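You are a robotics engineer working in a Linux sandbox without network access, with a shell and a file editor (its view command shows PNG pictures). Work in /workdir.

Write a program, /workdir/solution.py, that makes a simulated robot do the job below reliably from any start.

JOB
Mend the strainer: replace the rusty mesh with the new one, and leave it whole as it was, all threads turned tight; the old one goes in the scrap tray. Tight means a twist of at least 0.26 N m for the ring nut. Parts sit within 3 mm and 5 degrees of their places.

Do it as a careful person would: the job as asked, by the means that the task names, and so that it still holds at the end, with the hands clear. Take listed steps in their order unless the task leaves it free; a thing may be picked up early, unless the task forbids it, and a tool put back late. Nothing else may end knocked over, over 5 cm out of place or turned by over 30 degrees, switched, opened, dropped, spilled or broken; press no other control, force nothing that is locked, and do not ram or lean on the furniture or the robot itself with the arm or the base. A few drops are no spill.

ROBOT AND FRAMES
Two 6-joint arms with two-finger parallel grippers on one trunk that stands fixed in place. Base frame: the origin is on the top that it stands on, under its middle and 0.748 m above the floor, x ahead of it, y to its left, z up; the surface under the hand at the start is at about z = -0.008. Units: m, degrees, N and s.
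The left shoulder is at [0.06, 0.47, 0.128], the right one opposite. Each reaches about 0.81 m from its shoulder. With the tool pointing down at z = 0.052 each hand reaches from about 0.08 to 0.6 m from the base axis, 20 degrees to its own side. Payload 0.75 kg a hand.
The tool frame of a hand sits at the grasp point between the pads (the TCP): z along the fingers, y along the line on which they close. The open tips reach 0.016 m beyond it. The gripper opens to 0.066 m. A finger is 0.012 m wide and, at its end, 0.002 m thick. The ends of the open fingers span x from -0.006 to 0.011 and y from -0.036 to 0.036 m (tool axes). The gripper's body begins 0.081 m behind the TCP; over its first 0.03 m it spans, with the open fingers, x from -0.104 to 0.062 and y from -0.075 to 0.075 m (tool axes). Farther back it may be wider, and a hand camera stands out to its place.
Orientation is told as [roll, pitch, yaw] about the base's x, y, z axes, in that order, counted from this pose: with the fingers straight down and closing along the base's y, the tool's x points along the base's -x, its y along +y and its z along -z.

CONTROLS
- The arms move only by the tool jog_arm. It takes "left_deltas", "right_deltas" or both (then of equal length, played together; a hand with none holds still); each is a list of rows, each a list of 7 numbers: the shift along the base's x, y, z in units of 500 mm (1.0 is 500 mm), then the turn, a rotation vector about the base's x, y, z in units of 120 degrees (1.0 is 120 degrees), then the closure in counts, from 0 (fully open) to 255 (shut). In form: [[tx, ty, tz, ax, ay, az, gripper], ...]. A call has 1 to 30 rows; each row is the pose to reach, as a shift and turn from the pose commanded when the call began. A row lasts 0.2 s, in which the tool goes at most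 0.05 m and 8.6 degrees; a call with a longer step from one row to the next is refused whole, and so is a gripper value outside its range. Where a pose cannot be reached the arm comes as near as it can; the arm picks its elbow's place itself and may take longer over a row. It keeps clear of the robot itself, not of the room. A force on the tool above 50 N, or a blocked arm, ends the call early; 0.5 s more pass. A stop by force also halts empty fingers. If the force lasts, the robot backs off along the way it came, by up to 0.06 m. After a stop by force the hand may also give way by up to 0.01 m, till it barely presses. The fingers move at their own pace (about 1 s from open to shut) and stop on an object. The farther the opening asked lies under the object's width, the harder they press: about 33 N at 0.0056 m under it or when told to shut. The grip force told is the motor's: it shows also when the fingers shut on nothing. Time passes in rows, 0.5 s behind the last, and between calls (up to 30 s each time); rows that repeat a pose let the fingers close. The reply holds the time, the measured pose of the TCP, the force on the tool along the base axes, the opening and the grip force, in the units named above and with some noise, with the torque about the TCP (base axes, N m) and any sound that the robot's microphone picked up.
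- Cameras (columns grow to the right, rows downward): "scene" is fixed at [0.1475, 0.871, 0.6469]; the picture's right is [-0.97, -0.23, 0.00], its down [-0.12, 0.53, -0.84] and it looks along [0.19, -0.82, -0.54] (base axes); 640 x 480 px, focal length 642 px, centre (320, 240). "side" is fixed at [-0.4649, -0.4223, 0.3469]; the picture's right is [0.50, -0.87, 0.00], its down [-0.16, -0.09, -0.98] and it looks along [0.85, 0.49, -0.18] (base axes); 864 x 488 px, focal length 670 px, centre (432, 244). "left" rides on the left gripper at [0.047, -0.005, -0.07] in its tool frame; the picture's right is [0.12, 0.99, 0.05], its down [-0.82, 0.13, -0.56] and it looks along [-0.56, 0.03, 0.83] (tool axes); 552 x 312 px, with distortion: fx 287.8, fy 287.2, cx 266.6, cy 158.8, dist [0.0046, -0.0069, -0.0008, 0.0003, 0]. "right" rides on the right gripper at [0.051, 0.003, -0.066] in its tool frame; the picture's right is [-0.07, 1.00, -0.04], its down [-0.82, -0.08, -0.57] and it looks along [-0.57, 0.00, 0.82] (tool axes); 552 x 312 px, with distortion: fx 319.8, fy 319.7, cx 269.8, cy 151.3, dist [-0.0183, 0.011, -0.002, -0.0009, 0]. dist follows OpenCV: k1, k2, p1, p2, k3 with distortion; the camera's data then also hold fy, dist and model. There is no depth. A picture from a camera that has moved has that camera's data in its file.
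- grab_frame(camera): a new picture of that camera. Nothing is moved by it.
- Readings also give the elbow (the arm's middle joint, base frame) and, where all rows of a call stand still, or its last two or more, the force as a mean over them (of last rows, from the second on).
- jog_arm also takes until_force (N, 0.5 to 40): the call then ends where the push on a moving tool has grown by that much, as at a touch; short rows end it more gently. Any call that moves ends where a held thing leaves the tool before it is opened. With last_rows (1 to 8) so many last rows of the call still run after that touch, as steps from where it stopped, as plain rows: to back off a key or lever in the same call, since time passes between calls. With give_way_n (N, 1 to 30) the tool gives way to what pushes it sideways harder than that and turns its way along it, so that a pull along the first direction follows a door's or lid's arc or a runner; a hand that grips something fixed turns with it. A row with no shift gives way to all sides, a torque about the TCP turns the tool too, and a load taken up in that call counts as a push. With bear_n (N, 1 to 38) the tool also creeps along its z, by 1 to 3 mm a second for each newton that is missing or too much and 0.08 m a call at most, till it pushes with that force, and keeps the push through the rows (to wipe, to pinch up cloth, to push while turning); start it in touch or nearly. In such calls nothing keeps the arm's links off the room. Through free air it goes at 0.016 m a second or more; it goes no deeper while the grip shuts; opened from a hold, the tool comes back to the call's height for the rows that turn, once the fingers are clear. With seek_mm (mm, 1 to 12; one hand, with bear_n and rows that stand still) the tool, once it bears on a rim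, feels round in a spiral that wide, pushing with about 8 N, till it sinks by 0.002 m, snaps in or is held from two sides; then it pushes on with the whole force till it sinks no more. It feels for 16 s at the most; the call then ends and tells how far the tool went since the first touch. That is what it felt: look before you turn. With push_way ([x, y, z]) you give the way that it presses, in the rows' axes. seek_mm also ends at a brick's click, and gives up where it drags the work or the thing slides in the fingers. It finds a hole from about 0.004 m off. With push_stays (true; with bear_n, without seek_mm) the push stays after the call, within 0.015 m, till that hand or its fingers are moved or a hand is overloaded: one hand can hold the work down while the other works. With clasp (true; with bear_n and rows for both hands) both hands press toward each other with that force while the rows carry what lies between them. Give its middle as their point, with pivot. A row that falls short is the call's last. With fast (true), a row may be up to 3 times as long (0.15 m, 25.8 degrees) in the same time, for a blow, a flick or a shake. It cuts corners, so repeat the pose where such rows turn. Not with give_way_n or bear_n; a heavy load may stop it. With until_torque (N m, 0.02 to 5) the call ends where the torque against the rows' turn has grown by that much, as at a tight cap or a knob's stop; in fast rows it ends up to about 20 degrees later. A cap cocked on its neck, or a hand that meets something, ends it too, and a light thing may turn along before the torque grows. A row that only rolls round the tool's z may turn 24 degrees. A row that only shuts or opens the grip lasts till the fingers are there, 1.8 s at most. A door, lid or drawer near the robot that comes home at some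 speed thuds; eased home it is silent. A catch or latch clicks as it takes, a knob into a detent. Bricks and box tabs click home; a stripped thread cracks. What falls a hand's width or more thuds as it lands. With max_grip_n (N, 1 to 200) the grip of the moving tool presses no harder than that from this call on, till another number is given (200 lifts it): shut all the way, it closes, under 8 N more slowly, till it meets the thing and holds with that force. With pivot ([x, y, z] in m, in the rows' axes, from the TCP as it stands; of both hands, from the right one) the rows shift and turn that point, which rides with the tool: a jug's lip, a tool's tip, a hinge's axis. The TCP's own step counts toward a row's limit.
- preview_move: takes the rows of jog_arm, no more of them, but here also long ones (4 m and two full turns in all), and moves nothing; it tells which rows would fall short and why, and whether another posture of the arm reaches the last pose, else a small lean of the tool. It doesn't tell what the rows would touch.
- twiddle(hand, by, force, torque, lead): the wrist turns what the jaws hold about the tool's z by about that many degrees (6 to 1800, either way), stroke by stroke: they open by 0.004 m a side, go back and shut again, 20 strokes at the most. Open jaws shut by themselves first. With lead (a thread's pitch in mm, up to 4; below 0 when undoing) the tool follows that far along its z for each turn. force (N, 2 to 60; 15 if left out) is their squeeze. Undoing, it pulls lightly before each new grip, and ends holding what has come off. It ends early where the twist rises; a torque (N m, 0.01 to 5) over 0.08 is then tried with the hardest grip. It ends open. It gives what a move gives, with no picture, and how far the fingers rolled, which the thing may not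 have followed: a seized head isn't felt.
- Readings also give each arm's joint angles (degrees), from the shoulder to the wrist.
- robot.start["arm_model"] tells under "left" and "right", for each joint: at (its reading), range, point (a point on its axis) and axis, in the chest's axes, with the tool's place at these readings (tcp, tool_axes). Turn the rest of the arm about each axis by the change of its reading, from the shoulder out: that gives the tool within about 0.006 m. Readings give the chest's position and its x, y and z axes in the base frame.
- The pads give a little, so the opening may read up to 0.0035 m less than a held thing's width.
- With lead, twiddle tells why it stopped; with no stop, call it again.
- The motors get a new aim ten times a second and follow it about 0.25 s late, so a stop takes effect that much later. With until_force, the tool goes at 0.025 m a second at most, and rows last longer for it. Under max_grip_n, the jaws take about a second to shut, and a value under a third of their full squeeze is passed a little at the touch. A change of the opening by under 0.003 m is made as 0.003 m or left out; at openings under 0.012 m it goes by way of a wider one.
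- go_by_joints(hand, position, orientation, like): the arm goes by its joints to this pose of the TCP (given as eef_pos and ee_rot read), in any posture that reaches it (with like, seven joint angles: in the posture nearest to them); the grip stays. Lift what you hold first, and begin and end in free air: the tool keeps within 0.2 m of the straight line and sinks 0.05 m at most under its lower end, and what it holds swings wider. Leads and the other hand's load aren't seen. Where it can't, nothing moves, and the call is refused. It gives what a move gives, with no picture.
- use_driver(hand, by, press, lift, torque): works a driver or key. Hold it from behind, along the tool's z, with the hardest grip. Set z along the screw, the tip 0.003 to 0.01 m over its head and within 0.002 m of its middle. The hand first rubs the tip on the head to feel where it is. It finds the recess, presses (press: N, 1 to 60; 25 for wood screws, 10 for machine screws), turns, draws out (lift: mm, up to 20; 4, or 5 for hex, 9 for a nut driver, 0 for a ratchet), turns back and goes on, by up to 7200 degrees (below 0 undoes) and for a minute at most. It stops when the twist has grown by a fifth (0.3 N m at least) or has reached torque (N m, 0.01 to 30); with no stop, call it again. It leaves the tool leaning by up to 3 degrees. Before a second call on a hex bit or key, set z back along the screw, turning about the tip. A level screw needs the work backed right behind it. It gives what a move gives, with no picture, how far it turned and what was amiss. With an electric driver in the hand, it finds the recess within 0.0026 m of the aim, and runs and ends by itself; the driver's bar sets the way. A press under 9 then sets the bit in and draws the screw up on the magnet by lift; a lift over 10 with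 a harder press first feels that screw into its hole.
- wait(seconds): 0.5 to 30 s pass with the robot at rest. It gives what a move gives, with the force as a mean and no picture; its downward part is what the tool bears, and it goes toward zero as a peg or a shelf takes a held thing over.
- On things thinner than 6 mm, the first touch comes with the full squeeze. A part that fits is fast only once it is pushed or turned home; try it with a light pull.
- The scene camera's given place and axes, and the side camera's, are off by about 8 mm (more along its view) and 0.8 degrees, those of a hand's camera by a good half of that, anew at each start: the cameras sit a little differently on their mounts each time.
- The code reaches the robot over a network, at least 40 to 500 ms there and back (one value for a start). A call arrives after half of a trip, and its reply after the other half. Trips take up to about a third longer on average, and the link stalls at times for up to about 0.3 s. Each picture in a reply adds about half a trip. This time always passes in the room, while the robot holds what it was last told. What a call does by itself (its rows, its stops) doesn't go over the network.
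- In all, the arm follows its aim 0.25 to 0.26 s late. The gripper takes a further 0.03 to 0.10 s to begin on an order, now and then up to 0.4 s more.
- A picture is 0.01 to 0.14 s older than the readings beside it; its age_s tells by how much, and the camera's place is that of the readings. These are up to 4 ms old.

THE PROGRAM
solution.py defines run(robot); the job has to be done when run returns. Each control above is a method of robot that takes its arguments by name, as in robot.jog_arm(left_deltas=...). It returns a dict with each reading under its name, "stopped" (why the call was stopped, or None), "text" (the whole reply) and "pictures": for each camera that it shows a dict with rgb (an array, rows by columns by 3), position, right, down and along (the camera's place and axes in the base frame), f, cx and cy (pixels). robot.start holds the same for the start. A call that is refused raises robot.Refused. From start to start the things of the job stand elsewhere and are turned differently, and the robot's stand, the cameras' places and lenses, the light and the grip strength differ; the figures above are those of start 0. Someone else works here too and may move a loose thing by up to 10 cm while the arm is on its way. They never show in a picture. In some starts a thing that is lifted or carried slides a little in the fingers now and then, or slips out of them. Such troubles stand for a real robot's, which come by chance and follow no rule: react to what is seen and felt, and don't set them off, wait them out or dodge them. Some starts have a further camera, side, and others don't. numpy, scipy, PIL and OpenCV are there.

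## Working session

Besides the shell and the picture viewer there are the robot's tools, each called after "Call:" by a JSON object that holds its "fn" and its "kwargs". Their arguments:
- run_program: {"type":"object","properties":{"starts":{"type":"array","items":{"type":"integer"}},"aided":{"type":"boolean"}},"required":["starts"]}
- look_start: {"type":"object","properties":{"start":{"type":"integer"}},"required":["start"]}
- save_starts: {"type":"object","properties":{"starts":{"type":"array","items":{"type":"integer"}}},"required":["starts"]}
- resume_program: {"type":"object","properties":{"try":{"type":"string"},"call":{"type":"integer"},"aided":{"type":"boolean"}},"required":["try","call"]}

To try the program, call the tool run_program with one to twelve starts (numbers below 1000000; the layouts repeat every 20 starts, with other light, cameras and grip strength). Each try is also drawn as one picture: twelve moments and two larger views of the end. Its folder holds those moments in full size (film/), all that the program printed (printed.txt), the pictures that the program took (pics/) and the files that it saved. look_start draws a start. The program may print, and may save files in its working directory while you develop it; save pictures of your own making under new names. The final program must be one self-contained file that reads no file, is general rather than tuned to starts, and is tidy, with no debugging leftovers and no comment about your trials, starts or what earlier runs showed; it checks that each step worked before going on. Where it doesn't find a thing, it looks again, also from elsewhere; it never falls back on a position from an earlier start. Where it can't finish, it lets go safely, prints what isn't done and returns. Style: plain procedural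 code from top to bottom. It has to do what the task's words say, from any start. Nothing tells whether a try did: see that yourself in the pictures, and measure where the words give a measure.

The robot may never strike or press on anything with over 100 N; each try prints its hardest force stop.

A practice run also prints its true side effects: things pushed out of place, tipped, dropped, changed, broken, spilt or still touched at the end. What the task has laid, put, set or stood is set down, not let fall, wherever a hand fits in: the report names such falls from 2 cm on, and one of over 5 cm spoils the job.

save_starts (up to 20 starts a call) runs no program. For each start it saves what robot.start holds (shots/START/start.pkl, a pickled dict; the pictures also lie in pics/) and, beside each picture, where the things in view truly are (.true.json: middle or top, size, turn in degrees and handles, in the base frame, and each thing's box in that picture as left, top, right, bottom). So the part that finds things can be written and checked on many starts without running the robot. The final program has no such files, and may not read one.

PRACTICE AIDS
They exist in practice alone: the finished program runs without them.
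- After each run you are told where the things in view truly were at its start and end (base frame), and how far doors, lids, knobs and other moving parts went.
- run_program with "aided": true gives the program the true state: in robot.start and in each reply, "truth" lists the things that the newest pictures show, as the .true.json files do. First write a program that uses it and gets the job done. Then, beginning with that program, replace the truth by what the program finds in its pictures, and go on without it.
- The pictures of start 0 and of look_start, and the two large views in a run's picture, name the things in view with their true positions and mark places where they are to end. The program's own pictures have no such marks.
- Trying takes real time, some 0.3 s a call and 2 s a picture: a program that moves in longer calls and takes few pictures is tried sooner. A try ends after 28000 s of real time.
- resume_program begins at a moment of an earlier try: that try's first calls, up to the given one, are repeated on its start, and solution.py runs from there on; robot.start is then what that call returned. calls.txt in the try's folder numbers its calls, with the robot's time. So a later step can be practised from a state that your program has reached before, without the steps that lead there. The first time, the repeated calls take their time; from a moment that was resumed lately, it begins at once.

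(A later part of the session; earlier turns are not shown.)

View /tmp/m.png

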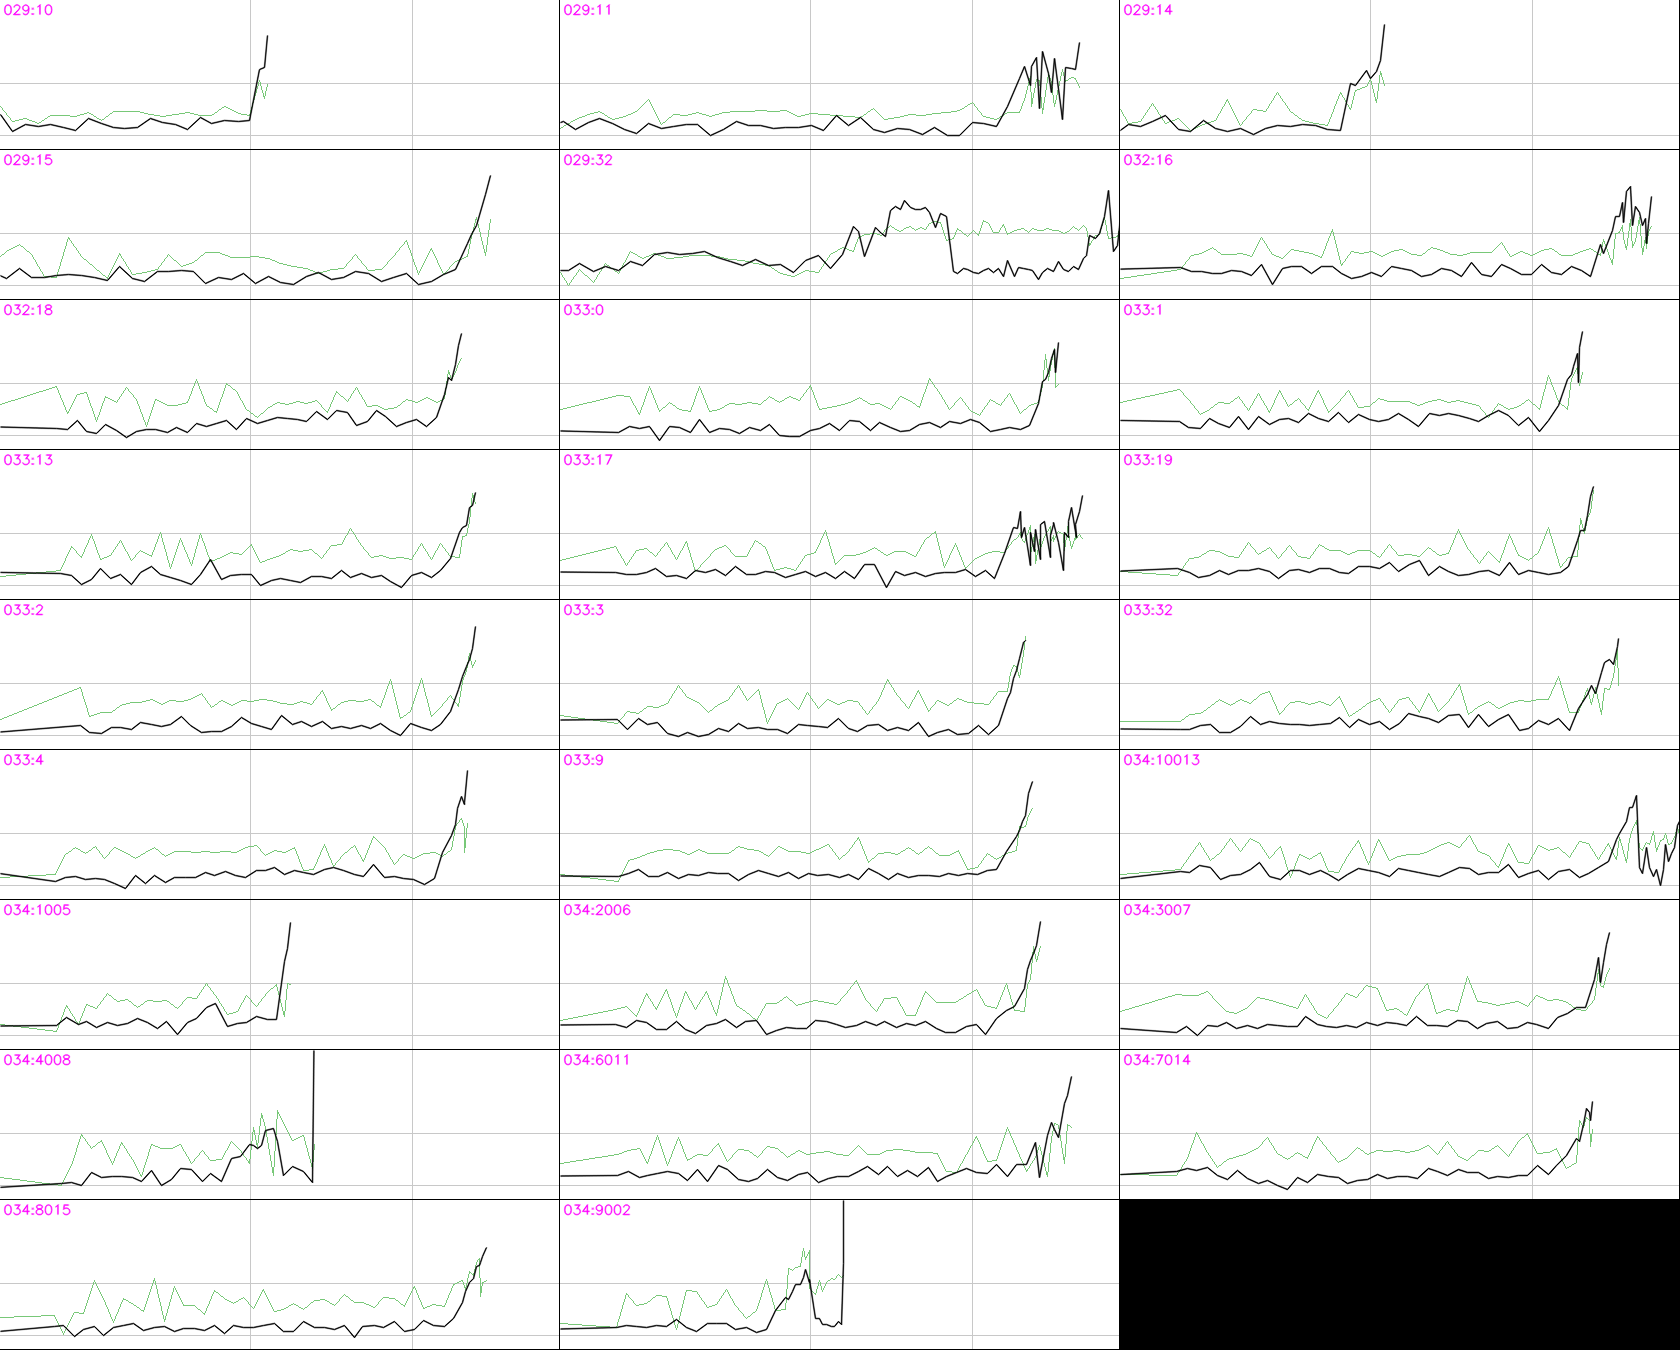

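```bash
cd /workdir && ls && wc -l v3/*.py && cat v3/a_motion.py v3/b_vision.py
```

```text
__pycache__
dev
ed.py
hd.py
mk.sh
mk2.sh
mk3.py
mont.py
pics
res.py
rg.py
rr.py
runs
see.py
shots
solution.py
st.py
start0
tab.py
tr.py
tw.py
v2
v3
v3_029
v3_033
v3_knoboff
xp
xp_det.py
xp_det2.py
  322 v3/a_motion.py
  334 v3/b_vision.py
   41 v3/c_shapes.py
  120 v3/d_room.py
   56 v3/dbg.py
  268 v3/e_find.py
  272 v3/f_handle.py
  298 v3/g_job.py
   25 v3/pre.py
 1736 total
import types

import cv2
import numpy as np
from scipy.optimize import least_squares
from scipy.spatial.transform import Rotation

# Lengths are in millimetres and angles in degrees throughout.
HANDS = ("left", "right")
OTHER, SIDE = {"left": "right", "right": "left"}, {"left": 1, "right": -1}
JOINTS = [0, 1, 3, 4, 5, 6]
DOWN = np.diag([-1.0, 1.0, -1.0])
UP = np.array([0.0, 0.0, 1.0])
WRIST_REACH = 597.0
WIDE = 66.0

# A joint's aim leads its reading by its sag, and by its friction in the way that it runs.
SAG = np.array([0, -1.2, -0.46, 0, 0, 0])
FRICTION = np.array([0.12, 1.05, 0.32, 0.05, 0.13, 0.12])
STIFFNESS = np.array([750, 4600, 4000, 180, 650, 180])  # N mm for each degree of lead

S = types.SimpleNamespace()


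class Trouble(Exception):
    """A step went wrong."""


# ---------------------------------------------------------------- geometry

def turn(vector):
    return Rotation.from_rotvec(vector, degrees=True).as_matrix()


def turn_of(matrix):
    return Rotation.from_matrix(matrix).as_rotvec(degrees=True)


def about_z(angle):
    return turn([0, 0, angle])


def norm(vector):
    return float(np.linalg.norm(vector))


def wrap(angle, period=360):
    return (angle + period / 2) % period - period / 2


def bearing(vector):
    return float(np.degrees(np.arctan2(vector[1], vector[0])))


def spots_round(middle, circles, first=0.0):
    """Places on level circles (radius, count), each from this bearing on."""
    return [middle + radius * about_z(first + 360 * index / count)[:, 0] for radius, count in circles for index in range(count)]


def turn_onto(a, b):
    """The shortest turn that takes one direction to another."""
    axis = np.cross(a, b)
    return turn(axis * np.degrees(np.arctan2(norm(axis), a @ b)) / max(norm(axis), 1e-9))


def posture(yaw, tilt=0.0):
    """Tool axes: fingers down, tilted forward toward the yaw, with the camera behind them."""
    return about_z(yaw) @ turn([0, -tilt, 0]) @ DOWN


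def yaw_of(R):
    return bearing(R[:, 1]) - 90


# ---------------------------------------------------------------- arm model

def arm_model(start, hand):
    data = start["arm_model"][hand]
    chest = np.array(start["chest position"])
    axes = np.array(data["axis"])[JOINTS]
    return types.SimpleNamespace(
        at=np.array(data["at"])[JOINTS],
        points=(np.array(data["point"])[JOINTS] + chest) * 1000,
        axes=axes / np.linalg.norm(axes, axis=1)[:, None],
        tcp=(np.array(data["tcp"]) + chest) * 1000,
        tool=Rotation.from_matrix(np.array(data["tool_axes"]).T).as_matrix())


def forward(hand, angles):
    """Tool place, tool axes and Jacobian (per radian) at these joint angles."""
    arm = S.arm[hand]
    R, t, axes, points = np.eye(3), np.zeros(3), [], []
    for axis, point, step in zip(arm.axes, arm.points, turn(arm.axes * (angles - arm.at)[:, None])):
        axes.append(R @ axis)
        points.append(R @ point + t)
        t, R = t + R @ (point - step @ point), R @ step
    p = R @ arm.tcp + t
    return p, R @ arm.tool, np.hstack([np.cross(axes, p - np.array(points)), axes]).T


def inverse(hand, p, R, angles):
    angles = np.array(angles, float)
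    weight = np.array([1, 1, 1, 1000, 1000, 1000.0])
    for _ in range(40):
        p0, R0, J = forward(hand, angles)
        error = np.r_[p - p0, np.radians(turn_of(R @ R0.T))] * weight
        if np.abs(error).max() < 0.005:
            break
        J = J * weight[:, None]
        step = np.degrees(np.linalg.solve(J.T @ J + np.eye(6), J.T @ error))
        angles += step * min(1, 15 / max(np.abs(step).max(), 1e-9))
    return angles


def shoulder(hand):
    return S.arm[hand].points[1]


def outward(hand, p):
    return bearing(p - shoulder(hand))


def stretch(hand, p, R=DOWN):
    """Distance from the shoulder to the wrist with the tool at this pose."""
    arm = S.arm[hand]
    length = (arm.tcp - arm.points[4]) @ arm.tool[:, 2]
    return norm(p - length * R[:, 2] - shoulder(hand))


# ---------------------------------------------------------------- readings

def read_pose(hand):
    angles = S.reply[hand + "_ee_rot"]
    return np.array(S.reply[hand + "_eef_pos"]) * 1000, Rotation.from_euler("xyz", angles, degrees=True).as_matrix() @ DOWN


def read_joints(hand):
    return inverse(hand, *read_pose(hand), np.array(S.reply[hand + "_joint angles"])[JOINTS])


def place(hand):
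    return read_pose(hand)[0]


def opening(hand):
    return S.reply[hand + "_width"] * 1000


def support(hand):
    """Upward force on the tool."""
    return S.reply[hand + "_contact_force"][2]


def twist(hand):
    """Torque about the tool's axis, anticlockwise seen from above."""
    return -read_pose(hand)[1][:, 2] @ S.reply[hand + "_ft_torque"]


def wrist(hand):
    """How far the wrist is rolled from its middle, anticlockwise seen from above."""
    angles = read_joints(hand)
    return angles[5] * np.sign(forward(hand, angles)[2][5, 5])


def lean(hand, p):
    """How the hand truly leans from its reading; that swings with the arm."""
    swing = about_z(outward(hand, p))
    return swing @ S.lean[hand] @ swing.T


def as_true(hand, p, R):
    return lean(hand, p) @ R @ about_z(S.skew[hand])


def as_read(hand, p, R):
    return lean(hand, p).T @ R @ about_z(-S.skew[hand])


def tool_axes(hand):
    return as_true(hand, *read_pose(hand))


# ---------------------------------------------------------------- moving

def fell_short():
    return "out of reach" in S.reply["text"]


def lead(hand):
    angles = read_joints(hand)
    return inverse(hand, *S.aim[hand], angles) - angles


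def play(hand, poses):
    """Aim the hand at these poses, one row each, and note how much of each joint's friction is taken up."""
    angles, extra = read_joints(hand), lead(hand)
    for first in range(0, len(poses), 30):
        p0, R0 = S.aim[hand]
        part = poses[first:first + 30]
        rows = [[*((p - p0) / 500).tolist(), *(turn_of(R @ R0.T) / 120).tolist(), S.closure[hand]] for p, R in part]
        S.reply = S.robot.jog_arm(**{hand + "_deltas": rows})
        S.aim[hand] = part[-1]
        if S.reply["stopped"]:
            S.aim[hand] = forward(hand, read_joints(hand) + 0.3 * SAG)[:2]
            raise Trouble("the %s arm was stopped: %s" % (hand, S.reply["stopped"]))
        if fell_short():
            S.aim[hand] = forward(hand, read_joints(hand) + SAG + S.strain[hand])[:2]
            return
    run = read_joints(hand) - angles
    strained = np.clip(S.strain[hand] + lead(hand) - extra, -FRICTION, FRICTION)
    S.strain[hand] = np.where(np.abs(run) > np.maximum(0.07, FRICTION / 4), np.sign(run) * FRICTION, strained)


def glide(hand, p, R, step=30.0):
    """Go straight to a pose (R: true axes), giving each joint the lead that it needs."""
    p = np.array(p, float)
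    R = as_read(hand, p, R)
    if stretch(hand, p, R) > WRIST_REACH:
        raise Trouble("a pose is out of reach")
    p0, R0 = read_pose(hand)
    swing = turn_of(R @ R0.T)
    count = int(max(1, np.ceil(norm(p - p0) / step), np.ceil(norm(swing) / 6)))
    mark = angles = read_joints(hand)
    strain, aims = S.strain[hand], []
    for part in np.arange(1, count + 1) / count:
        before, angles = angles, inverse(hand, p0 + part * (p - p0), turn(part * swing) @ R0, angles)
        runs = np.abs(angles - mark) > 0.12
        strain, mark = np.where(runs, np.sign(angles - mark) * FRICTION, strain), np.where(runs, angles, mark)
        aims += [angles + SAG + strain] if aims else [before + SAG + strain, angles + SAG + strain]
    poses = [S.aim[hand]]
    for aim in aims:
        (pa, Ra), (pb, Rb, _) = poses[-1], forward(hand, aim)
        swing = turn_of(Rb @ Ra.T)
        count = int(max(1, np.ceil(norm(pb - pa) / 48), np.ceil(norm(swing) / 8.3)))
        poses += [(pa + part * (pb - pa), turn(part * swing) @ Ra) for part in np.arange(1, count + 1) / count]
    play(hand, poses[1:] + poses[-1:])
    S.strain[hand] = strain
    S.aim[hand] = forward(hand, read_joints(hand) + 0.88 * lead(hand) + 0.12 * (SAG + strain))[:2]


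def tip(hand):
    """The point that has to be placed, in the tool's axes."""
    return S.held[hand].origin if S.held[hand] else np.zeros(3)


def miss(hand, p, R):
    return place(hand) - p + (tool_axes(hand) - R) @ tip(hand)


def creep(hand, p, R):
    """One short step toward a pose; rather than reverse the sticky shoulder, the tool pitches a little."""
    angles = read_joints(hand)
    run = inverse(hand, p, as_read(hand, p, R), angles) - angles
    _, axes, J = forward(hand, angles)
    pitch = np.linalg.pinv(J) @ np.r_[np.cross(axes @ tip(hand), J[3:, 1]), J[3:, 1]]
    if abs(run[1]) < 0.6 * abs(pitch[1]) and np.sign(run[1]) * S.strain[hand][1] < FRICTION[1] / 2:
        run -= pitch * run[1] / pitch[1]
    uptake = np.where(np.abs(run) > 0.05, np.sign(run) * FRICTION - S.strain[hand], 0)
    play(hand, [forward(hand, angles + lead(hand) + run + uptake)[:2]] * 2)


def settle(hand, p, R, across=0.7, height=1.5):
    """Move until the reading is at the pose."""
    for _ in range(7):
        off, askew = miss(hand, p, R), norm(turn_of(tool_axes(hand) @ R.T))
        if norm(off[:2]) < across and abs(off[2]) < height and askew < 1:
            return
        if norm(off) > 8 or askew > 2.5 or abs(support(hand)) > 6:
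            glide(hand, p, R, 10)
        else:
            creep(hand, p, R)


def nudge(hand, rise=0.0, rows=2):
    """Raise or lower the aim, whatever the tool meets."""
    p, R = S.aim[hand]
    play(hand, [(p + rise * UP, R)] * rows)


def feel(hand, p, R, force, step=2.0):
    """Creep straight down to a place; tells whether this force held the tool up before it."""
    for _ in range(int((place(hand)[2] - p[2]) / step + force + 8)):
        height = place(hand)[2]
        if support(hand) > 5:
            nudge(hand, -max(1.5, (force - support(hand)) / 4))
        else:
            creep(hand, np.r_[p[:2], height - step], R)
        if place(hand)[2] < p[2]:
            return False
        if support(hand) > force + 8 * max(0, height - place(hand)[2] - 0.6):
            break
    return True


def ease(hand):
    """Stop pushing or pulling."""
    for _ in range(5):
        if abs(support(hand) - 1) > 3.5:
            nudge(hand, (support(hand) - 1) / 2.5)


def grip(hand, width):
    S.closure[hand] = int(round(255 * (1 - width / WIDE)))
    nudge(hand)
    return opening(hand)


def rest(hand):
    """Aim the joints at where they are, so that the tool neither pushes nor creeps on."""
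    play(hand, [forward(hand, read_joints(hand) + SAG)[:2]])
    S.strain[hand] = np.zeros(6)


def roll(hand, angle, step=20.0, rise=0.0, press=0.0):
    """Turn the wrist alone, anticlockwise seen from above; first press straight down so many newtons harder."""
    angles = read_joints(hand)
    J = forward(hand, angles)[2]
    start = angles + lead(hand) - press * J[2] / STIFFNESS
    change = np.degrees(np.linalg.pinv(J)[:, 2] * rise)
    change[5] += angle * np.sign(J[5, 5])
    parts = np.linspace(0, 1, 1 + int(max(1, np.ceil(abs(angle) / step))))
    play(hand, [forward(hand, start + part * change)[:2] for part in parts])

# ---------------------------------------------------------------- cameras

def camera_axes(picture):
    return Rotation.from_matrix(np.array([picture["right"], picture["down"], picture["along"]]).T).as_matrix()


def project(picture, points):
    """Pixels of points given in the camera's axes."""
    depth = np.maximum(points[..., 2], 1e-3)
    x, y = points[..., 0] / depth, points[..., 1] / depth
    k1, k2, p1, p2, k3 = picture.get("dist", np.zeros(5))
    r2 = np.minimum(x * x + y * y, 2.5)
    scale = 1 + k1 * r2 + k2 * r2 ** 2 + k3 * r2 ** 3
    x, y = (x * scale + 2 * p1 * x * y + p2 * (r2 + 2 * x * x), y * scale + p1 * (r2 + 2 * y * y) + 2 * p2 * x * y)
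    return np.stack([picture["f"] * x + picture["cx"] - 0.5, picture.get("fy", picture["f"]) * y + picture["cy"] - 0.5], -1)


def profiles(image, pixels, normals, reach):
    """Slope of the image along a short line through each pixel."""
    offsets = np.arange(-reach - 1, reach + 1.01, 0.5)
    spots = (pixels[:, None] + offsets[None, :, None] * normals[:, None]).astype(np.float32)
    values = cv2.remap(image, spots[..., 0], spots[..., 1], cv2.INTER_LINEAR, borderMode=cv2.BORDER_REPLICATE)
    return offsets[2:-2], (values[:, 4:] - values[:, :-4]) / 2


def peaks(offsets, slopes):
    index, rows = np.clip(slopes.argmax(1), 1, len(offsets) - 2), np.arange(len(slopes))
    a, b, c = slopes[rows, index - 1], slopes[rows, index], slopes[rows, index + 1]
    fine = np.clip(0.5 * (a - c) / np.minimum(a - 2 * b + c, -1e-6), -1, 1)
    return offsets[index] + 0.5 * fine, np.where((b >= a) & (b >= c), b, 0)


# Three edges of a finger in the tool's axes, and the part of each that the camera sees.
FINGER_EDGES = np.array([[[-17.96, 4.61, -30], [-0.83, -0.12, 17]],
                         [[-2, 0.01, 15.14], [8, 0.15, 15.44]],
                         [[7.93, 0.94, 17], [17.42, 21.69, -30]]])
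FINGER_SPANS = [np.linspace(0, 0.93, 20), np.linspace(0.25, 0.75, 6), np.linspace(0.05, 0.8, 20)]
FINGER_OUTLINE = np.array([[-27, 7, -55], [-2, -0.3, 16.5], [8.6, -0.3, 16.5], [8.6, 1.5, 16.5],
                           [21, 29, -46], [21, 90, -46], [-27, 90, -55]])


def calibrate(hand, picture):
    """Find how the hand's camera truly sits from the fingers in its picture."""
    p, R = read_pose(hand)
    spot, axes = R.T @ (np.array(picture["position"]) * 1000 - p), R.T @ camera_axes(picture)
    S.told_mount[hand] = spot, axes
    points, tangents = [], []
    for side in (-1, 1):
        for edge, span in zip(FINGER_EDGES, FINGER_SPANS):
            a, b = (edge + [0, opening(hand) / 2, 0]) * [1, side, 1]
            points.append(a + span[:, None] * (b - a))
            tangents.append(np.tile(side * (b - a) / norm(b - a), (len(span), 1)))
    points, tangents = np.vstack(points), np.vstack(tangents)
    image = np.log(cv2.GaussianBlur(picture["rgb"].astype(np.float32).mean(2), (0, 0), 0.7) + 40)

    def seen(x, where):
        return project(picture, (where - spot - x[:3]) @ (turn(x[3:]) @ axes))

    x, spread = np.zeros(6), np.array([4, 4, 4, 0.3, 0.3, 0.3])
    for reach in (30, 25, 18, 12, 8, 4, 3, 2, 2):
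        pixels = seen(x, points)
        along = seen(x, points + 0.1 * tangents) - pixels
        normals = along[:, ::-1] * [1, -1] / np.linalg.norm(along, axis=1)[:, None]
        offset, strength = peaks(*profiles(image, pixels, normals, reach))
        good = (strength > 0.08) & (pixels > 4).all(1) & (pixels < np.array(image.shape[::-1]) - 5).all(1)
        found = pixels + offset[:, None] * normals
        x = least_squares(lambda y: np.r_[((seen(y, points) - found) * normals).sum(1)[good] / max(0.5, reach / 5), y / spread],
                          x, loss="soft_l1").x
    S.mount[hand] = spot + x[:3], turn(x[3:]) @ axes


def tints_of(picture):
    """Red over green, green over blue and lightness, as logarithms."""
    red, green, blue = np.moveaxis(np.log(cv2.GaussianBlur(picture["rgb"].astype(np.float32), (0, 0), 1.5) + 8), 2, 0)
    return np.array([red - green, green - blue, np.minimum(np.minimum(red, green), blue)])


def white_of(picture):
    """The tint of the lightest part of a picture, which is the white table."""
    tints = tints_of(picture)
    return np.median(tints[:, tints[2] >= np.percentile(tints[2], 92)], axis=1)[:, None, None]


COLOURS = {
    "red": lambda warm, yellow, light: (warm > 0.3) & (yellow < 0.45 * warm),
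    "rust": lambda warm, yellow, light: (warm > 0.03) & (warm + yellow > 0.15),
    "blue": lambda warm, yellow, light: yellow < -0.1,
    "white": lambda warm, yellow, light: (np.hypot(warm, yellow) < 0.13) & (light > -1.1),
    "yellow": lambda warm, yellow, light: (yellow > 0.15) & (np.abs(warm - 0.04) < 0.12 + 0.1 * yellow),
    "board": lambda warm, yellow, light: np.hypot(warm + 0.24, yellow - 0.12) < 0.15,
    "clear": lambda warm, yellow, light: warm < 0.2,
}


def coloured(view, colour):
    return COLOURS[colour](*view.tints) & ~view.hidden


def edge_maps(image):
    """How much of an edge each pixel is, for eight directions of the edge's normal."""
    gx, gy = [cv2.Sobel(image, cv2.CV_32F, *order, scale=1 / 8) for order in ((1, 0), (0, 1))]
    slopes = np.array([np.linalg.norm(gx * np.cos(a) + gy * np.sin(a), axis=2) for a in np.arange(8) * np.pi / 8], np.float32)
    merit = slopes / (slopes + 8)
    return np.array([cv2.GaussianBlur(layer, (0, 0), 1.0) for layer in merit - np.roll(merit, 4, axis=0)])


def lookup(image, pixels, along=None):
    """Values at these pixels, 0 outside the picture; edge maps also need the way that each edge runs."""
    height, width = image.shape[-2:]
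    u, v = np.round(pixels[..., 0]).astype(int), np.round(pixels[..., 1]).astype(int)
    index = np.clip(v, 0, height - 1), np.clip(u, 0, width - 1)
    if along is not None:
        index = np.round(np.arctan2(along[:, 0], -along[:, 1]) * 8 / np.pi).astype(int) % 8, *index
    return image[index] * ((u >= 0) & (u < width) & (v >= 0) & (v < height))


def make_view(hand, picture, width):
    """A hand camera's picture with the camera's place and axes, and where the fingers hide the scene."""
    told_spot, told_axes = S.told_mount[hand]
    spot, axes = S.mount[hand]
    R = camera_axes(picture) @ told_axes.T
    p = np.array(picture["position"]) * 1000 - R @ told_spot
    tool = as_true(hand, p, R)
    fingers = np.zeros(picture["rgb"].shape[:2], np.uint8)
    plain = {key: value for key, value in picture.items() if key != "dist"}
    for side in (-1, 1):
        corners = (FINGER_OUTLINE + [0, width / 2, 0]) * [1, side, 1]
        cv2.fillPoly(fingers, [np.round(project(plain, (corners - spot) @ axes)).astype(np.int32)], 1)
    hidden = cv2.dilate(fingers, np.ones((7, 7)), borderType=cv2.BORDER_CONSTANT, borderValue=1) > 0
    image = np.log(cv2.GaussianBlur(picture["rgb"].astype(np.float32), (0, 0), 0.8) + 50) * 150
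    return types.SimpleNamespace(
        hand=hand, picture=picture, tcp=p, tool=tool, eye=p + tool @ spot, axes=tool @ axes, hidden=hidden,
        image=image, edges=edge_maps(image), tints=tints_of(picture) - S.white[hand])


def look(hand):
    return make_view(hand, S.robot.grab_frame(camera=hand)["pictures"][hand], opening(hand))


def pixels_of(view, points):
    return project(view.picture, (np.asarray(points, float) - view.eye) @ view.axes)


def rays_of(view, pixels):
    picture = view.picture
    matrix = np.array([[picture["f"], 0, picture["cx"]], [0, picture.get("fy", picture["f"]), picture["cy"]], [0, 0, 1.0]])
    flat = cv2.undistortPoints(np.asarray(pixels, float).reshape(-1, 1, 2) + 0.5, matrix,
                               np.array(picture.get("dist", np.zeros(5)), float)).reshape(-1, 2)
    return np.c_[flat, np.ones(len(flat))] @ view.axes.T


def spots_at(view, pixels, height):
    """Where the rays through these pixels meet a level plane."""
    rays = rays_of(view, pixels)
    return view.eye + rays * ((height - view.eye[2]) / np.minimum(rays[:, 2], -1e-3))[:, None]


# ---------------------------------------------------------------- edge models

def rim(radius, z, count=48):
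    angles = np.arange(count) * 2 * np.pi / count
    return (np.c_[radius * np.cos(angles), radius * np.sin(angles), np.full(count, z)],
            np.c_[-np.sin(angles), np.cos(angles), np.zeros(count)])


def segment(a, b, count):
    a, b = np.array(a, float), np.array(b, float)
    return np.linspace(a, b, count + 2)[1:-1], np.tile((b - a) / norm(b - a), (count, 1))


def flanks(radius, z0, z1, eye, count=8):
    """The two outline edges of an upright cylinder."""
    distance = norm(eye[:2])
    if distance < radius * 1.02:
        return []
    angles = np.arctan2(eye[1], eye[0]) + np.array([-1, 1]) * np.arccos(radius / distance)
    return [segment([x, y, z0], [x, y, z1], count) for x, y in zip(radius * np.cos(angles), radius * np.sin(angles))]


def covered(points, eye, solids, margin=0.15):
    """Which points lie behind one of these upright cylinders (radius, bottom, top)."""
    result, way = np.zeros(len(points), bool), eye - points
    way[:, 2] += 1e-9
    for radius, z0, z1 in solids:
        a, b = (z0 + margin - points[:, 2]) / way[:, 2], (z1 - margin - points[:, 2]) / way[:, 2]
        low, high = np.maximum(np.minimum(a, b), 0), np.minimum(np.maximum(a, b), 1)
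        nearest = np.clip(-(points[:, :2] * way[:, :2]).sum(1) / (way[:, :2] ** 2).sum(1), low, high)
        result |= (low < high) & (np.linalg.norm(points[:, :2] + nearest[:, None] * way[:, :2], axis=1) < radius - margin)
    return result


def join(curves):
    return np.vstack([points for points, _ in curves]), np.vstack([tangents for _, tangents in curves])


def head_edges(eye):
    """Foot plate, body and pipe ends of the head; its x runs along the pipes."""
    curves = [rim(26.8, 5.3, 40), *flanks(26.8, 5.3, 40, eye, 4)]
    for side in (-1, 1):
        curves += [segment([-45.5, side * 40, 5.3], [45.5, side * 40, 5.3], 20),
                   segment([side * 54.6, -31, 5.3], [side * 54.6, 31, 5.3], 16)]
    corner, tangents = rim(9.1, 5.3, 16)
    slanted = (np.abs(corner[:, :2]) > 0.1).all(1)
    curves.append((corner[slanted] + np.sign(corner[slanted]) * [45.5, 30.9, 0], tangents[slanted]))
    centre, lay, stand = np.array([0, 0, 24.7]), [1, 2, 0], [2, 0, 1]
    pipe_eye = (eye - centre)[lay]
    corners = np.radians(60 * np.arange(7))
    corners = np.c_[17 * np.cos(corners), 17 * np.sin(corners), np.zeros(7)]
    pipes = []
    for side in (-1, 1):
        pipes += [*flanks(12.75, side * 28, side * 40.6, pipe_eye, 4), *flanks(10.4, side * 52, side * 66, pipe_eye, 4),
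                  rim(10.1, side * 66, 24)]
        for a, b in zip(corners, corners[1:]):
            pipes += [segment(a + side * 40.6 * UP, a + side * 52 * UP, 3),
                      *[segment(a + side * x * UP, b + side * x * UP, 4) for x in (40.6, 52)]]
    points, tangents = join(curves + [(p[:, stand] + centre, t[:, stand]) for p, t in pipes])
    solids = [(12.75, -40.6, 40.6), (10.1, -66, 66), (14.7, 40.6, 52), (14.7, -52, -40.6)]
    keep = ~covered((points - centre)[:, lay], pipe_eye, solids, 0.05) & ~covered(points, eye, [(26.8, 5.3, 45)])
    return points[keep], tangents[keep]


def edges_of(stack, eye):
    """Visible edges of parts stacked on one axis, given as {name: height of its foot}."""
    curves, solids = [], []
    for name, foot in stack.items():
        shape = SHAPES[name]
        if name == "head":
            curves.append(head_edges(eye))
        curves += [rim(radius, foot + z, count) for radius, z, count in shape["rims"]]
        for radius, z0, z1, count in shape["flanks"]:
            curves += flanks(radius, foot + z0, foot + z1, eye, count)
        solids += [(radius, foot + z0, foot + z1) for radius, z0, z1 in shape["solids"]]
    points, tangents = join(curves)
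    keep = ~covered(points, eye, solids)
    keep[0] |= not keep.any()
    return points[keep], tangents[keep]


def outline(view, stack, origin, axes):
    """A placed stack's edge points, their pixels and the way that each edge runs in the picture."""
    points, tangents = edges_of(stack, (view.eye - origin) @ axes)
    points = points @ axes.T + origin
    pixels = pixels_of(view, points)
    along = pixels_of(view, points + 0.05 * tangents @ axes.T) - pixels
    return points, pixels, along / (np.linalg.norm(along, axis=1)[:, None] + 1e-12)


def sides_of(view, pixels, origin, axes):
    """Weights that average an outline's points over each of its four sides."""
    a, b = pixels_of(view, [origin, origin + axes[:, 2]])
    offsets = pixels - (pixels.min(0) + pixels.max(0)) / 2
    angles = np.degrees(np.arctan2(offsets[:, 1], offsets[:, 0])) - bearing(b - a)
    member = (np.round(angles / 90) % 4)[:, None] == np.arange(4)
    return member / np.maximum(member.sum(0), 1)


def judge(view, stack, origin, axes):
    """A placed stack with scores for how well the picture bears it out, in all and on its weakest side."""
    _, pixels, along = outline(view, stack, origin, axes)
    seen = lookup(~view.hidden, pixels)
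    merit = lookup(view.edges, pixels, along) * seen
    return types.SimpleNamespace(origin=origin, axes=axes, seen=seen.mean(), score=merit.sum() / max(seen.sum(), 0.3 * len(seen)),
                                 weakest=(merit @ sides_of(view, pixels, origin, axes)).min())


def best(fits):
    return max(fits, key=lambda fit: fit.score, default=None)


def clearest(fits):
    return max(fits, key=lambda fit: fit.score + fit.weakest + fit.seen / 5, default=None)


def track(view, stack, origin, axes, spread, pivot=0.0):
    """Fit a stack's edges to the picture, from a guess with this spread (shift and turn, in the stack's axes)."""
    spread, centre = np.array(spread, float), pivot * UP

    def pose(x):
        R = axes @ turn(x[3:])
        return origin + axes @ (centre + x[:3]) - R @ centre, R

    def measure(x, reach):
        p, R = pose(x)
        points, pixels, along = outline(view, stack, p, R)
        keep = lookup(~view.hidden, pixels)
        keep[0] |= not keep.any()
        points, pixels, along = (points[keep] - p) @ R, pixels[keep], along[keep]
        normals = along[:, ::-1] * [1, -1]
        lines = [profiles(view.image, pixels + side * along, normals, reach) for side in (-1.2, 0, 1.2)]
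        moved = [pixels_of(view, points @ R.T + p) for p, R in map(pose, x + np.eye(6) / 100)]
        return lines[0][0], np.linalg.norm(sum(slopes for _, slopes in lines) / 3, axis=2), ((moved - pixels) * normals).sum(2).T * 100

    offsets, slopes, J = measure(np.zeros(6), 45)
    merit = slopes / (slopes + 12)
    merit -= cv2.blur(merit, (25, 1))
    random, trials, rows = np.random.default_rng(0), np.zeros((1, 6)), np.arange(len(J))
    for count, blur, scale in ((6000, 5, 1), (3000, 3.6, 0.4), (2000, 2.4, 0.16), (1500, 1.6, 0.064)):
        soft = cv2.GaussianBlur(merit, (0, 1), sigmaX=blur, sigmaY=0.01)
        trials = trials[random.integers(len(trials), size=count)] + random.normal(size=(count, 6)) * spread * scale
        index = np.clip(np.round((trials @ J.T - offsets[0]) * 2).astype(int), 0, len(offsets) - 1)
        score = soft[rows, index].mean(1) - 0.001 * ((trials / spread) ** 2).sum(1)
        trials = trials[np.argsort(-score)[:count // 100]]
    x = trials[0]
    for reach in (3, 2.5, 2, 1.5):
        offsets, slopes, J = measure(x, reach)
        offset, strength = peaks(offsets, slopes)
        step, scale = np.zeros(6), reach / 4
        for _ in range(4):
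            miss = J @ step - offset
            weight = (strength > 4) * strength / (strength + 8) / (scale ** 2 + miss ** 2) / 2
            step -= np.linalg.solve(J.T @ (J * weight[:, None]) + np.diag(spread ** -2), J.T @ (weight * miss) + (x + step) / spread ** 2)
        x = x + step
    return judge(view, stack, *pose(x))


def scan(view, stack, origin, axes, reach, plane=np.eye(3)[:, :2]):
    """Score the places of a stack on a plane round a guess; gives (score, origin, axes) for each tile of it."""
    edges, results = view.edges * ~view.hidden, []
    tile = float(np.clip(norm(origin - view.eye) / 6, 20, 45))
    count = int(np.ceil(reach / tile - 0.5))
    for shift in tile * (np.argwhere(np.ones((2 * count + 1,) * 2)) - count):
        p = origin + plane @ shift
        distance = (p - view.eye) @ view.axes[:, 2]
        if norm(shift) > reach + tile / 2 or not 40 < distance < 520 or norm((p - view.eye) @ view.axes[:, :2] * [1, 1.5]) > 1.5 * distance:
            continue
        points, pixels, along = outline(view, stack, p, axes)
        side = int(np.clip(tile * view.picture["f"] / distance / 1.5, 4, 40))
        steps = (np.argwhere(np.ones((side, side))) + 0.5) / side - 0.5
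        J = np.array([pixels_of(view, points + way * tile / 2) - pixels_of(view, points - way * tile / 2) for way in plane.T])
        sides = lookup(edges, pixels + np.tensordot(steps, J, 1), along) @ sides_of(view, pixels, p, axes)
        score = sides.mean(1) + sides.min(1)
        results.append((float(score.max()), p + tile * plane @ steps[score.argmax()], axes))
    return results
```

```bash
cd /workdir && cat v3/c_shapes.py v3/d_room.py
```

```text
# Each part as rims (radius, height, points), flanks (radius, from, to, points) and opaque cylinders, from its foot up.
SHAPES = {
    "head": dict(rims=[], flanks=[], solids=[(22.5, 40, 56)]),
    "neck": dict(rims=[(20.1, 56.2, 48), (22.9, 56.4, 48), (26.8, 41.2, 40)], flanks=[], solids=[]),
    "post": dict(rims=[(6.7, 60.4, 24)], flanks=[], solids=[(8.2, 46, 58.5)]),
    "mesh": dict(rims=[(12.5, 54.5, 36), (8.6, 54, 28), (12.5, 0.4, 36), (8.6, 1, 28)], flanks=[(12.5, 0, 55, 12)], solids=[(12.4, 1, 54)]),
    "plug": dict(rims=[(14.3, 10.8, 48), (6.5, 22.8, 16)], flanks=[], solids=[(14.3, 8, 10.8), (6.5, 10.8, 22.8)]),
    "bowl": dict(rims=[(9.1, 83.7, 36), (5.1, 94.2, 20), (3.7, 95.7, 20)], flanks=[(5.2, 85, 94, 5)],
                 solids=[(9.1, 79.6, 83.7), (5, 83.7, 94.2), (17, 10, 76)]),
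    "ring": dict(rims=[(28.4, 19.2, 72), (20.6, 19.2, 48), (28.4, 0.3, 48)], flanks=[], solids=[(28.4, 0.3, 19.2)]),
    "knob": dict(rims=[(24.1, 12.1, 48), (21.6, 16.2, 48), (24.1, -0.5, 48)], flanks=[(24.1, 0, 12, 4)],
                 solids=[(24.1, -0.5, 12.1), (21.6, 12.1, 16.2)]),
}
SEATS = {"head": 0, "neck": 0, "post": 0, "mesh": 46, "plug": 93, "bowl": 50, "ring": 46.8, "knob": 134}

# What shows on the head as it is built up.
BARE, MESHED, PLUGGED, WHOLE = range(4)
STAGES = [("neck", "post"), ("neck", "mesh"), ("neck", "mesh", "plug"), ("ring", "bowl", "knob")]


def set_stage(stage):
    S.stage, S.stack = stage, {name: SEATS[name] for name in ("head", *STAGES[stage])}


def part(shape, stage, colour, patch, radius, height, hold, width, gape, draw, gates, push, stack=None, carried=None):
    """stage: what it makes of the head; patch: heights at which its colour shows; hold: height of the grip;
    width, gape: openings that hold it and pass it; draw: lift that frees it from the head;
    gates: tight places on its way down (height over its seat before and behind, sideways play);
    push: force that takes it home; stack, carried: what belongs to it when it stands and when it hangs."""
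    stack, carried = stack or {shape: 0}, carried or {shape: 0}
    return types.SimpleNamespace(**locals())


PARTS = {
    "bowl": part("bowl", WHOLE, "red", [100], 29, 100, 43, 38, WIDE, 83, [(60, 48, 2.5), (18, 4, 1.5)], 14,
                 {"bowl": 0, "ring": 0, "knob": 84}, {"bowl": 0, "ring": -3, "knob": 84}),
    "plug": part("plug", PLUGGED, "blue", [7, 10, 13], 15, 23, 33, 13.6, 40, 30, [(14, 7.5, 1)], 24),
    "old mesh": part("mesh", MESHED, "rust", [16, 25, 33], 13, 55, 40, 23.4, 48, 30, [(19, 6, 1)], 8),
    "new mesh": part("mesh", MESHED, "white", [16, 25, 33], 13, 55, 40, 23.4, 48, 30, [(19, 6, 1)], 8),
}


# ---------------------------------------------------------------- getting about

# The hand as boxes in the tool's axes: x from and to, half width beyond the half opening or in all, height over the TCP.
FINGER_BOXES = [(-12, 14, 12, -16), (-22, 20, 28, 5), (-30, 24, 38, 35)]
BODY_BOXES = [(25, 66, 25, 58), (-35, 35, 75, 81), (-104, 62, 40, 81), (-50, 50, 50, 150)]

# The robot's mast, which leans back, and its foot as upright cylinders (place, radius, top).
MAST = [(np.array([x, 0.0, 0.0]), 25, 1000) for x in (0, -30, -60)]
MAST_FOOT = (np.zeros(3), 52, 100)


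def floor(hand):
    return S.head[hand][2] if hand in S.head else 0.0


def obstacles(hand, but=()):
    """What is known to stand about, as upright cylinders (place, radius, top)."""
    found = [MAST_FOOT]
    found += [(p, PARTS[name].radius, p[2] + PARTS[name].height) for name, p in S.loose.items() if name not in but]
    if S.tray is not None and "tray" not in but:
        found.append((S.tray, 70, S.tray[2] + 18))
    if S.head and "head" not in but:
        seer = hand if hand in S.head else next(iter(S.head))
        head, pipe = S.head[seer], about_z(S.heading[seer])[:, 0]
        top = max(foot + z for name, foot in S.stack.items() for _, _, z in SHAPES[name]["solids"])
        found += [(head, 29, head[2] + top), *[(head + side * 48 * pipe, 20, head[2] + 42) for side in (-1, 1)]]
    return found


def clearance(p, R, gape, others):
    """The least gap between the hand and these obstacles."""
    boxes = [(x0, x1, half + gape / 2, z) for x0, x1, half, z in FINGER_BOXES] + BODY_BOXES
    points = np.vstack([np.mgrid[x0:x1:9j, -half:half:9j, -z:-z:1j].reshape(3, -1).T for x0, x1, half, z in boxes]) @ R.T + p
    return min(np.maximum(np.linalg.norm((points - spot)[:, :2], axis=1) - radius, points[:, 2] - top).min()
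               for spot, radius, top in others + MAST)


def stance(hand, p, gape, tilt=0.0, but=()):
    """The tool axes that leave the hand most room at this place."""
    others = obstacles(hand, but)

    def merit(offset):
        yaw = outward(hand, p) + offset
        short = max(0, stretch(hand, p + 35 * UP, posture(yaw, tilt)) - WRIST_REACH + 10)
        return min(clearance(p, posture(yaw, tilt), gape, others), 25) - 5 * short - abs(offset) / 30

    return posture(outward(hand, p) + max(range(-105, 106, 15), key=merit), tilt)


def tilt_for(hand, p):
    """The least tilt at which the hand reaches this place."""
    for tilt in range(0, 46, 2):
        if stretch(hand, p, as_read(hand, p, posture(outward(hand, p), tilt))) < WRIST_REACH - 12:
            return tilt
    raise Trouble("the %s hand does not reach that far" % hand)


def drawn_in(hand, p, R):
    """This place, or the nearest one toward the shoulder that the hand reaches."""
    way = about_z(outward(hand, p))[:, 0]
    while stretch(hand, p, as_read(hand, p, R)) > WRIST_REACH - 5:
        p = p - 3 * way
    return p


def held_pose(hand):
    p, R = place(hand), tool_axes(hand)
    return p + R @ S.held[hand].origin, R @ S.held[hand].axes


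def hull(stack, origin, axes):
    """Points round the ends of a placed stack's solids."""
    rims = [rim(radius, foot + z, 16)[0] for name, foot in stack.items() for radius, *ends in SHAPES[name]["solids"] for z in ends]
    return np.vstack(rims) @ axes.T + origin


def safe_height(hand, a, b):
    """The height at which the hand and its load pass over all that stands between two places."""
    hang, held = 16.0, S.held[hand]
    if held:
        hang = max(hang, place(hand)[2] - hull(held.stack, *held_pose(hand))[:, 2].min())
    height, way = floor(hand) + PARTS["new mesh"].height + hang, (b - a)[:2]
    for spot, radius, top in obstacles(hand):
        gap = norm((spot - a)[:2] - way * np.clip((spot - a)[:2] @ way / max(way @ way, 1e-6), 0, 1)) - radius
        if gap < 135:
            height = max(height, top + hang if gap < 70 else top - 55)
    return height + 16


def travel(hand, p, R):
    """Go to a pose over the top of everything."""
    p0, R0 = place(hand), tool_axes(hand)
    swing = wrap(yaw_of(R) - outward(hand, p)) - wrap(yaw_of(R0) - outward(hand, p0)) + outward(hand, p) - outward(hand, p0)
    if norm((p - p0)[:2]) > 15 or abs(swing) > 20:
        height = safe_height(hand, p0, p)
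        a, b = [drawn_in(hand, np.r_[q[:2], max(height, q[2])], Q) for q, Q in ((p0, R0), (p, R))]
        if a[2] > p0[2] + 4:
            glide(hand, a, R0, 15)
        if abs(swing) > 150:
            between = posture(yaw_of(R0) + swing / 2)
            glide(hand, drawn_in(hand, (a + b) / 2, between), between)
        glide(hand, b, R)
        if norm(b - p) < 1:
            return
    glide(hand, p, R, 15)


def withdraw(hand):
    """Move the hand out of the other's way."""
    p = shoulder(hand) * [1, 0.7, 0] + [150, 0, 240]
    travel(hand, p, posture(outward(hand, p)))


def take_turn(hand):
    """Give this hand the work place to itself."""
    for other in S.at_work - {hand}:
        withdraw(other)
    S.at_work = {hand}
```

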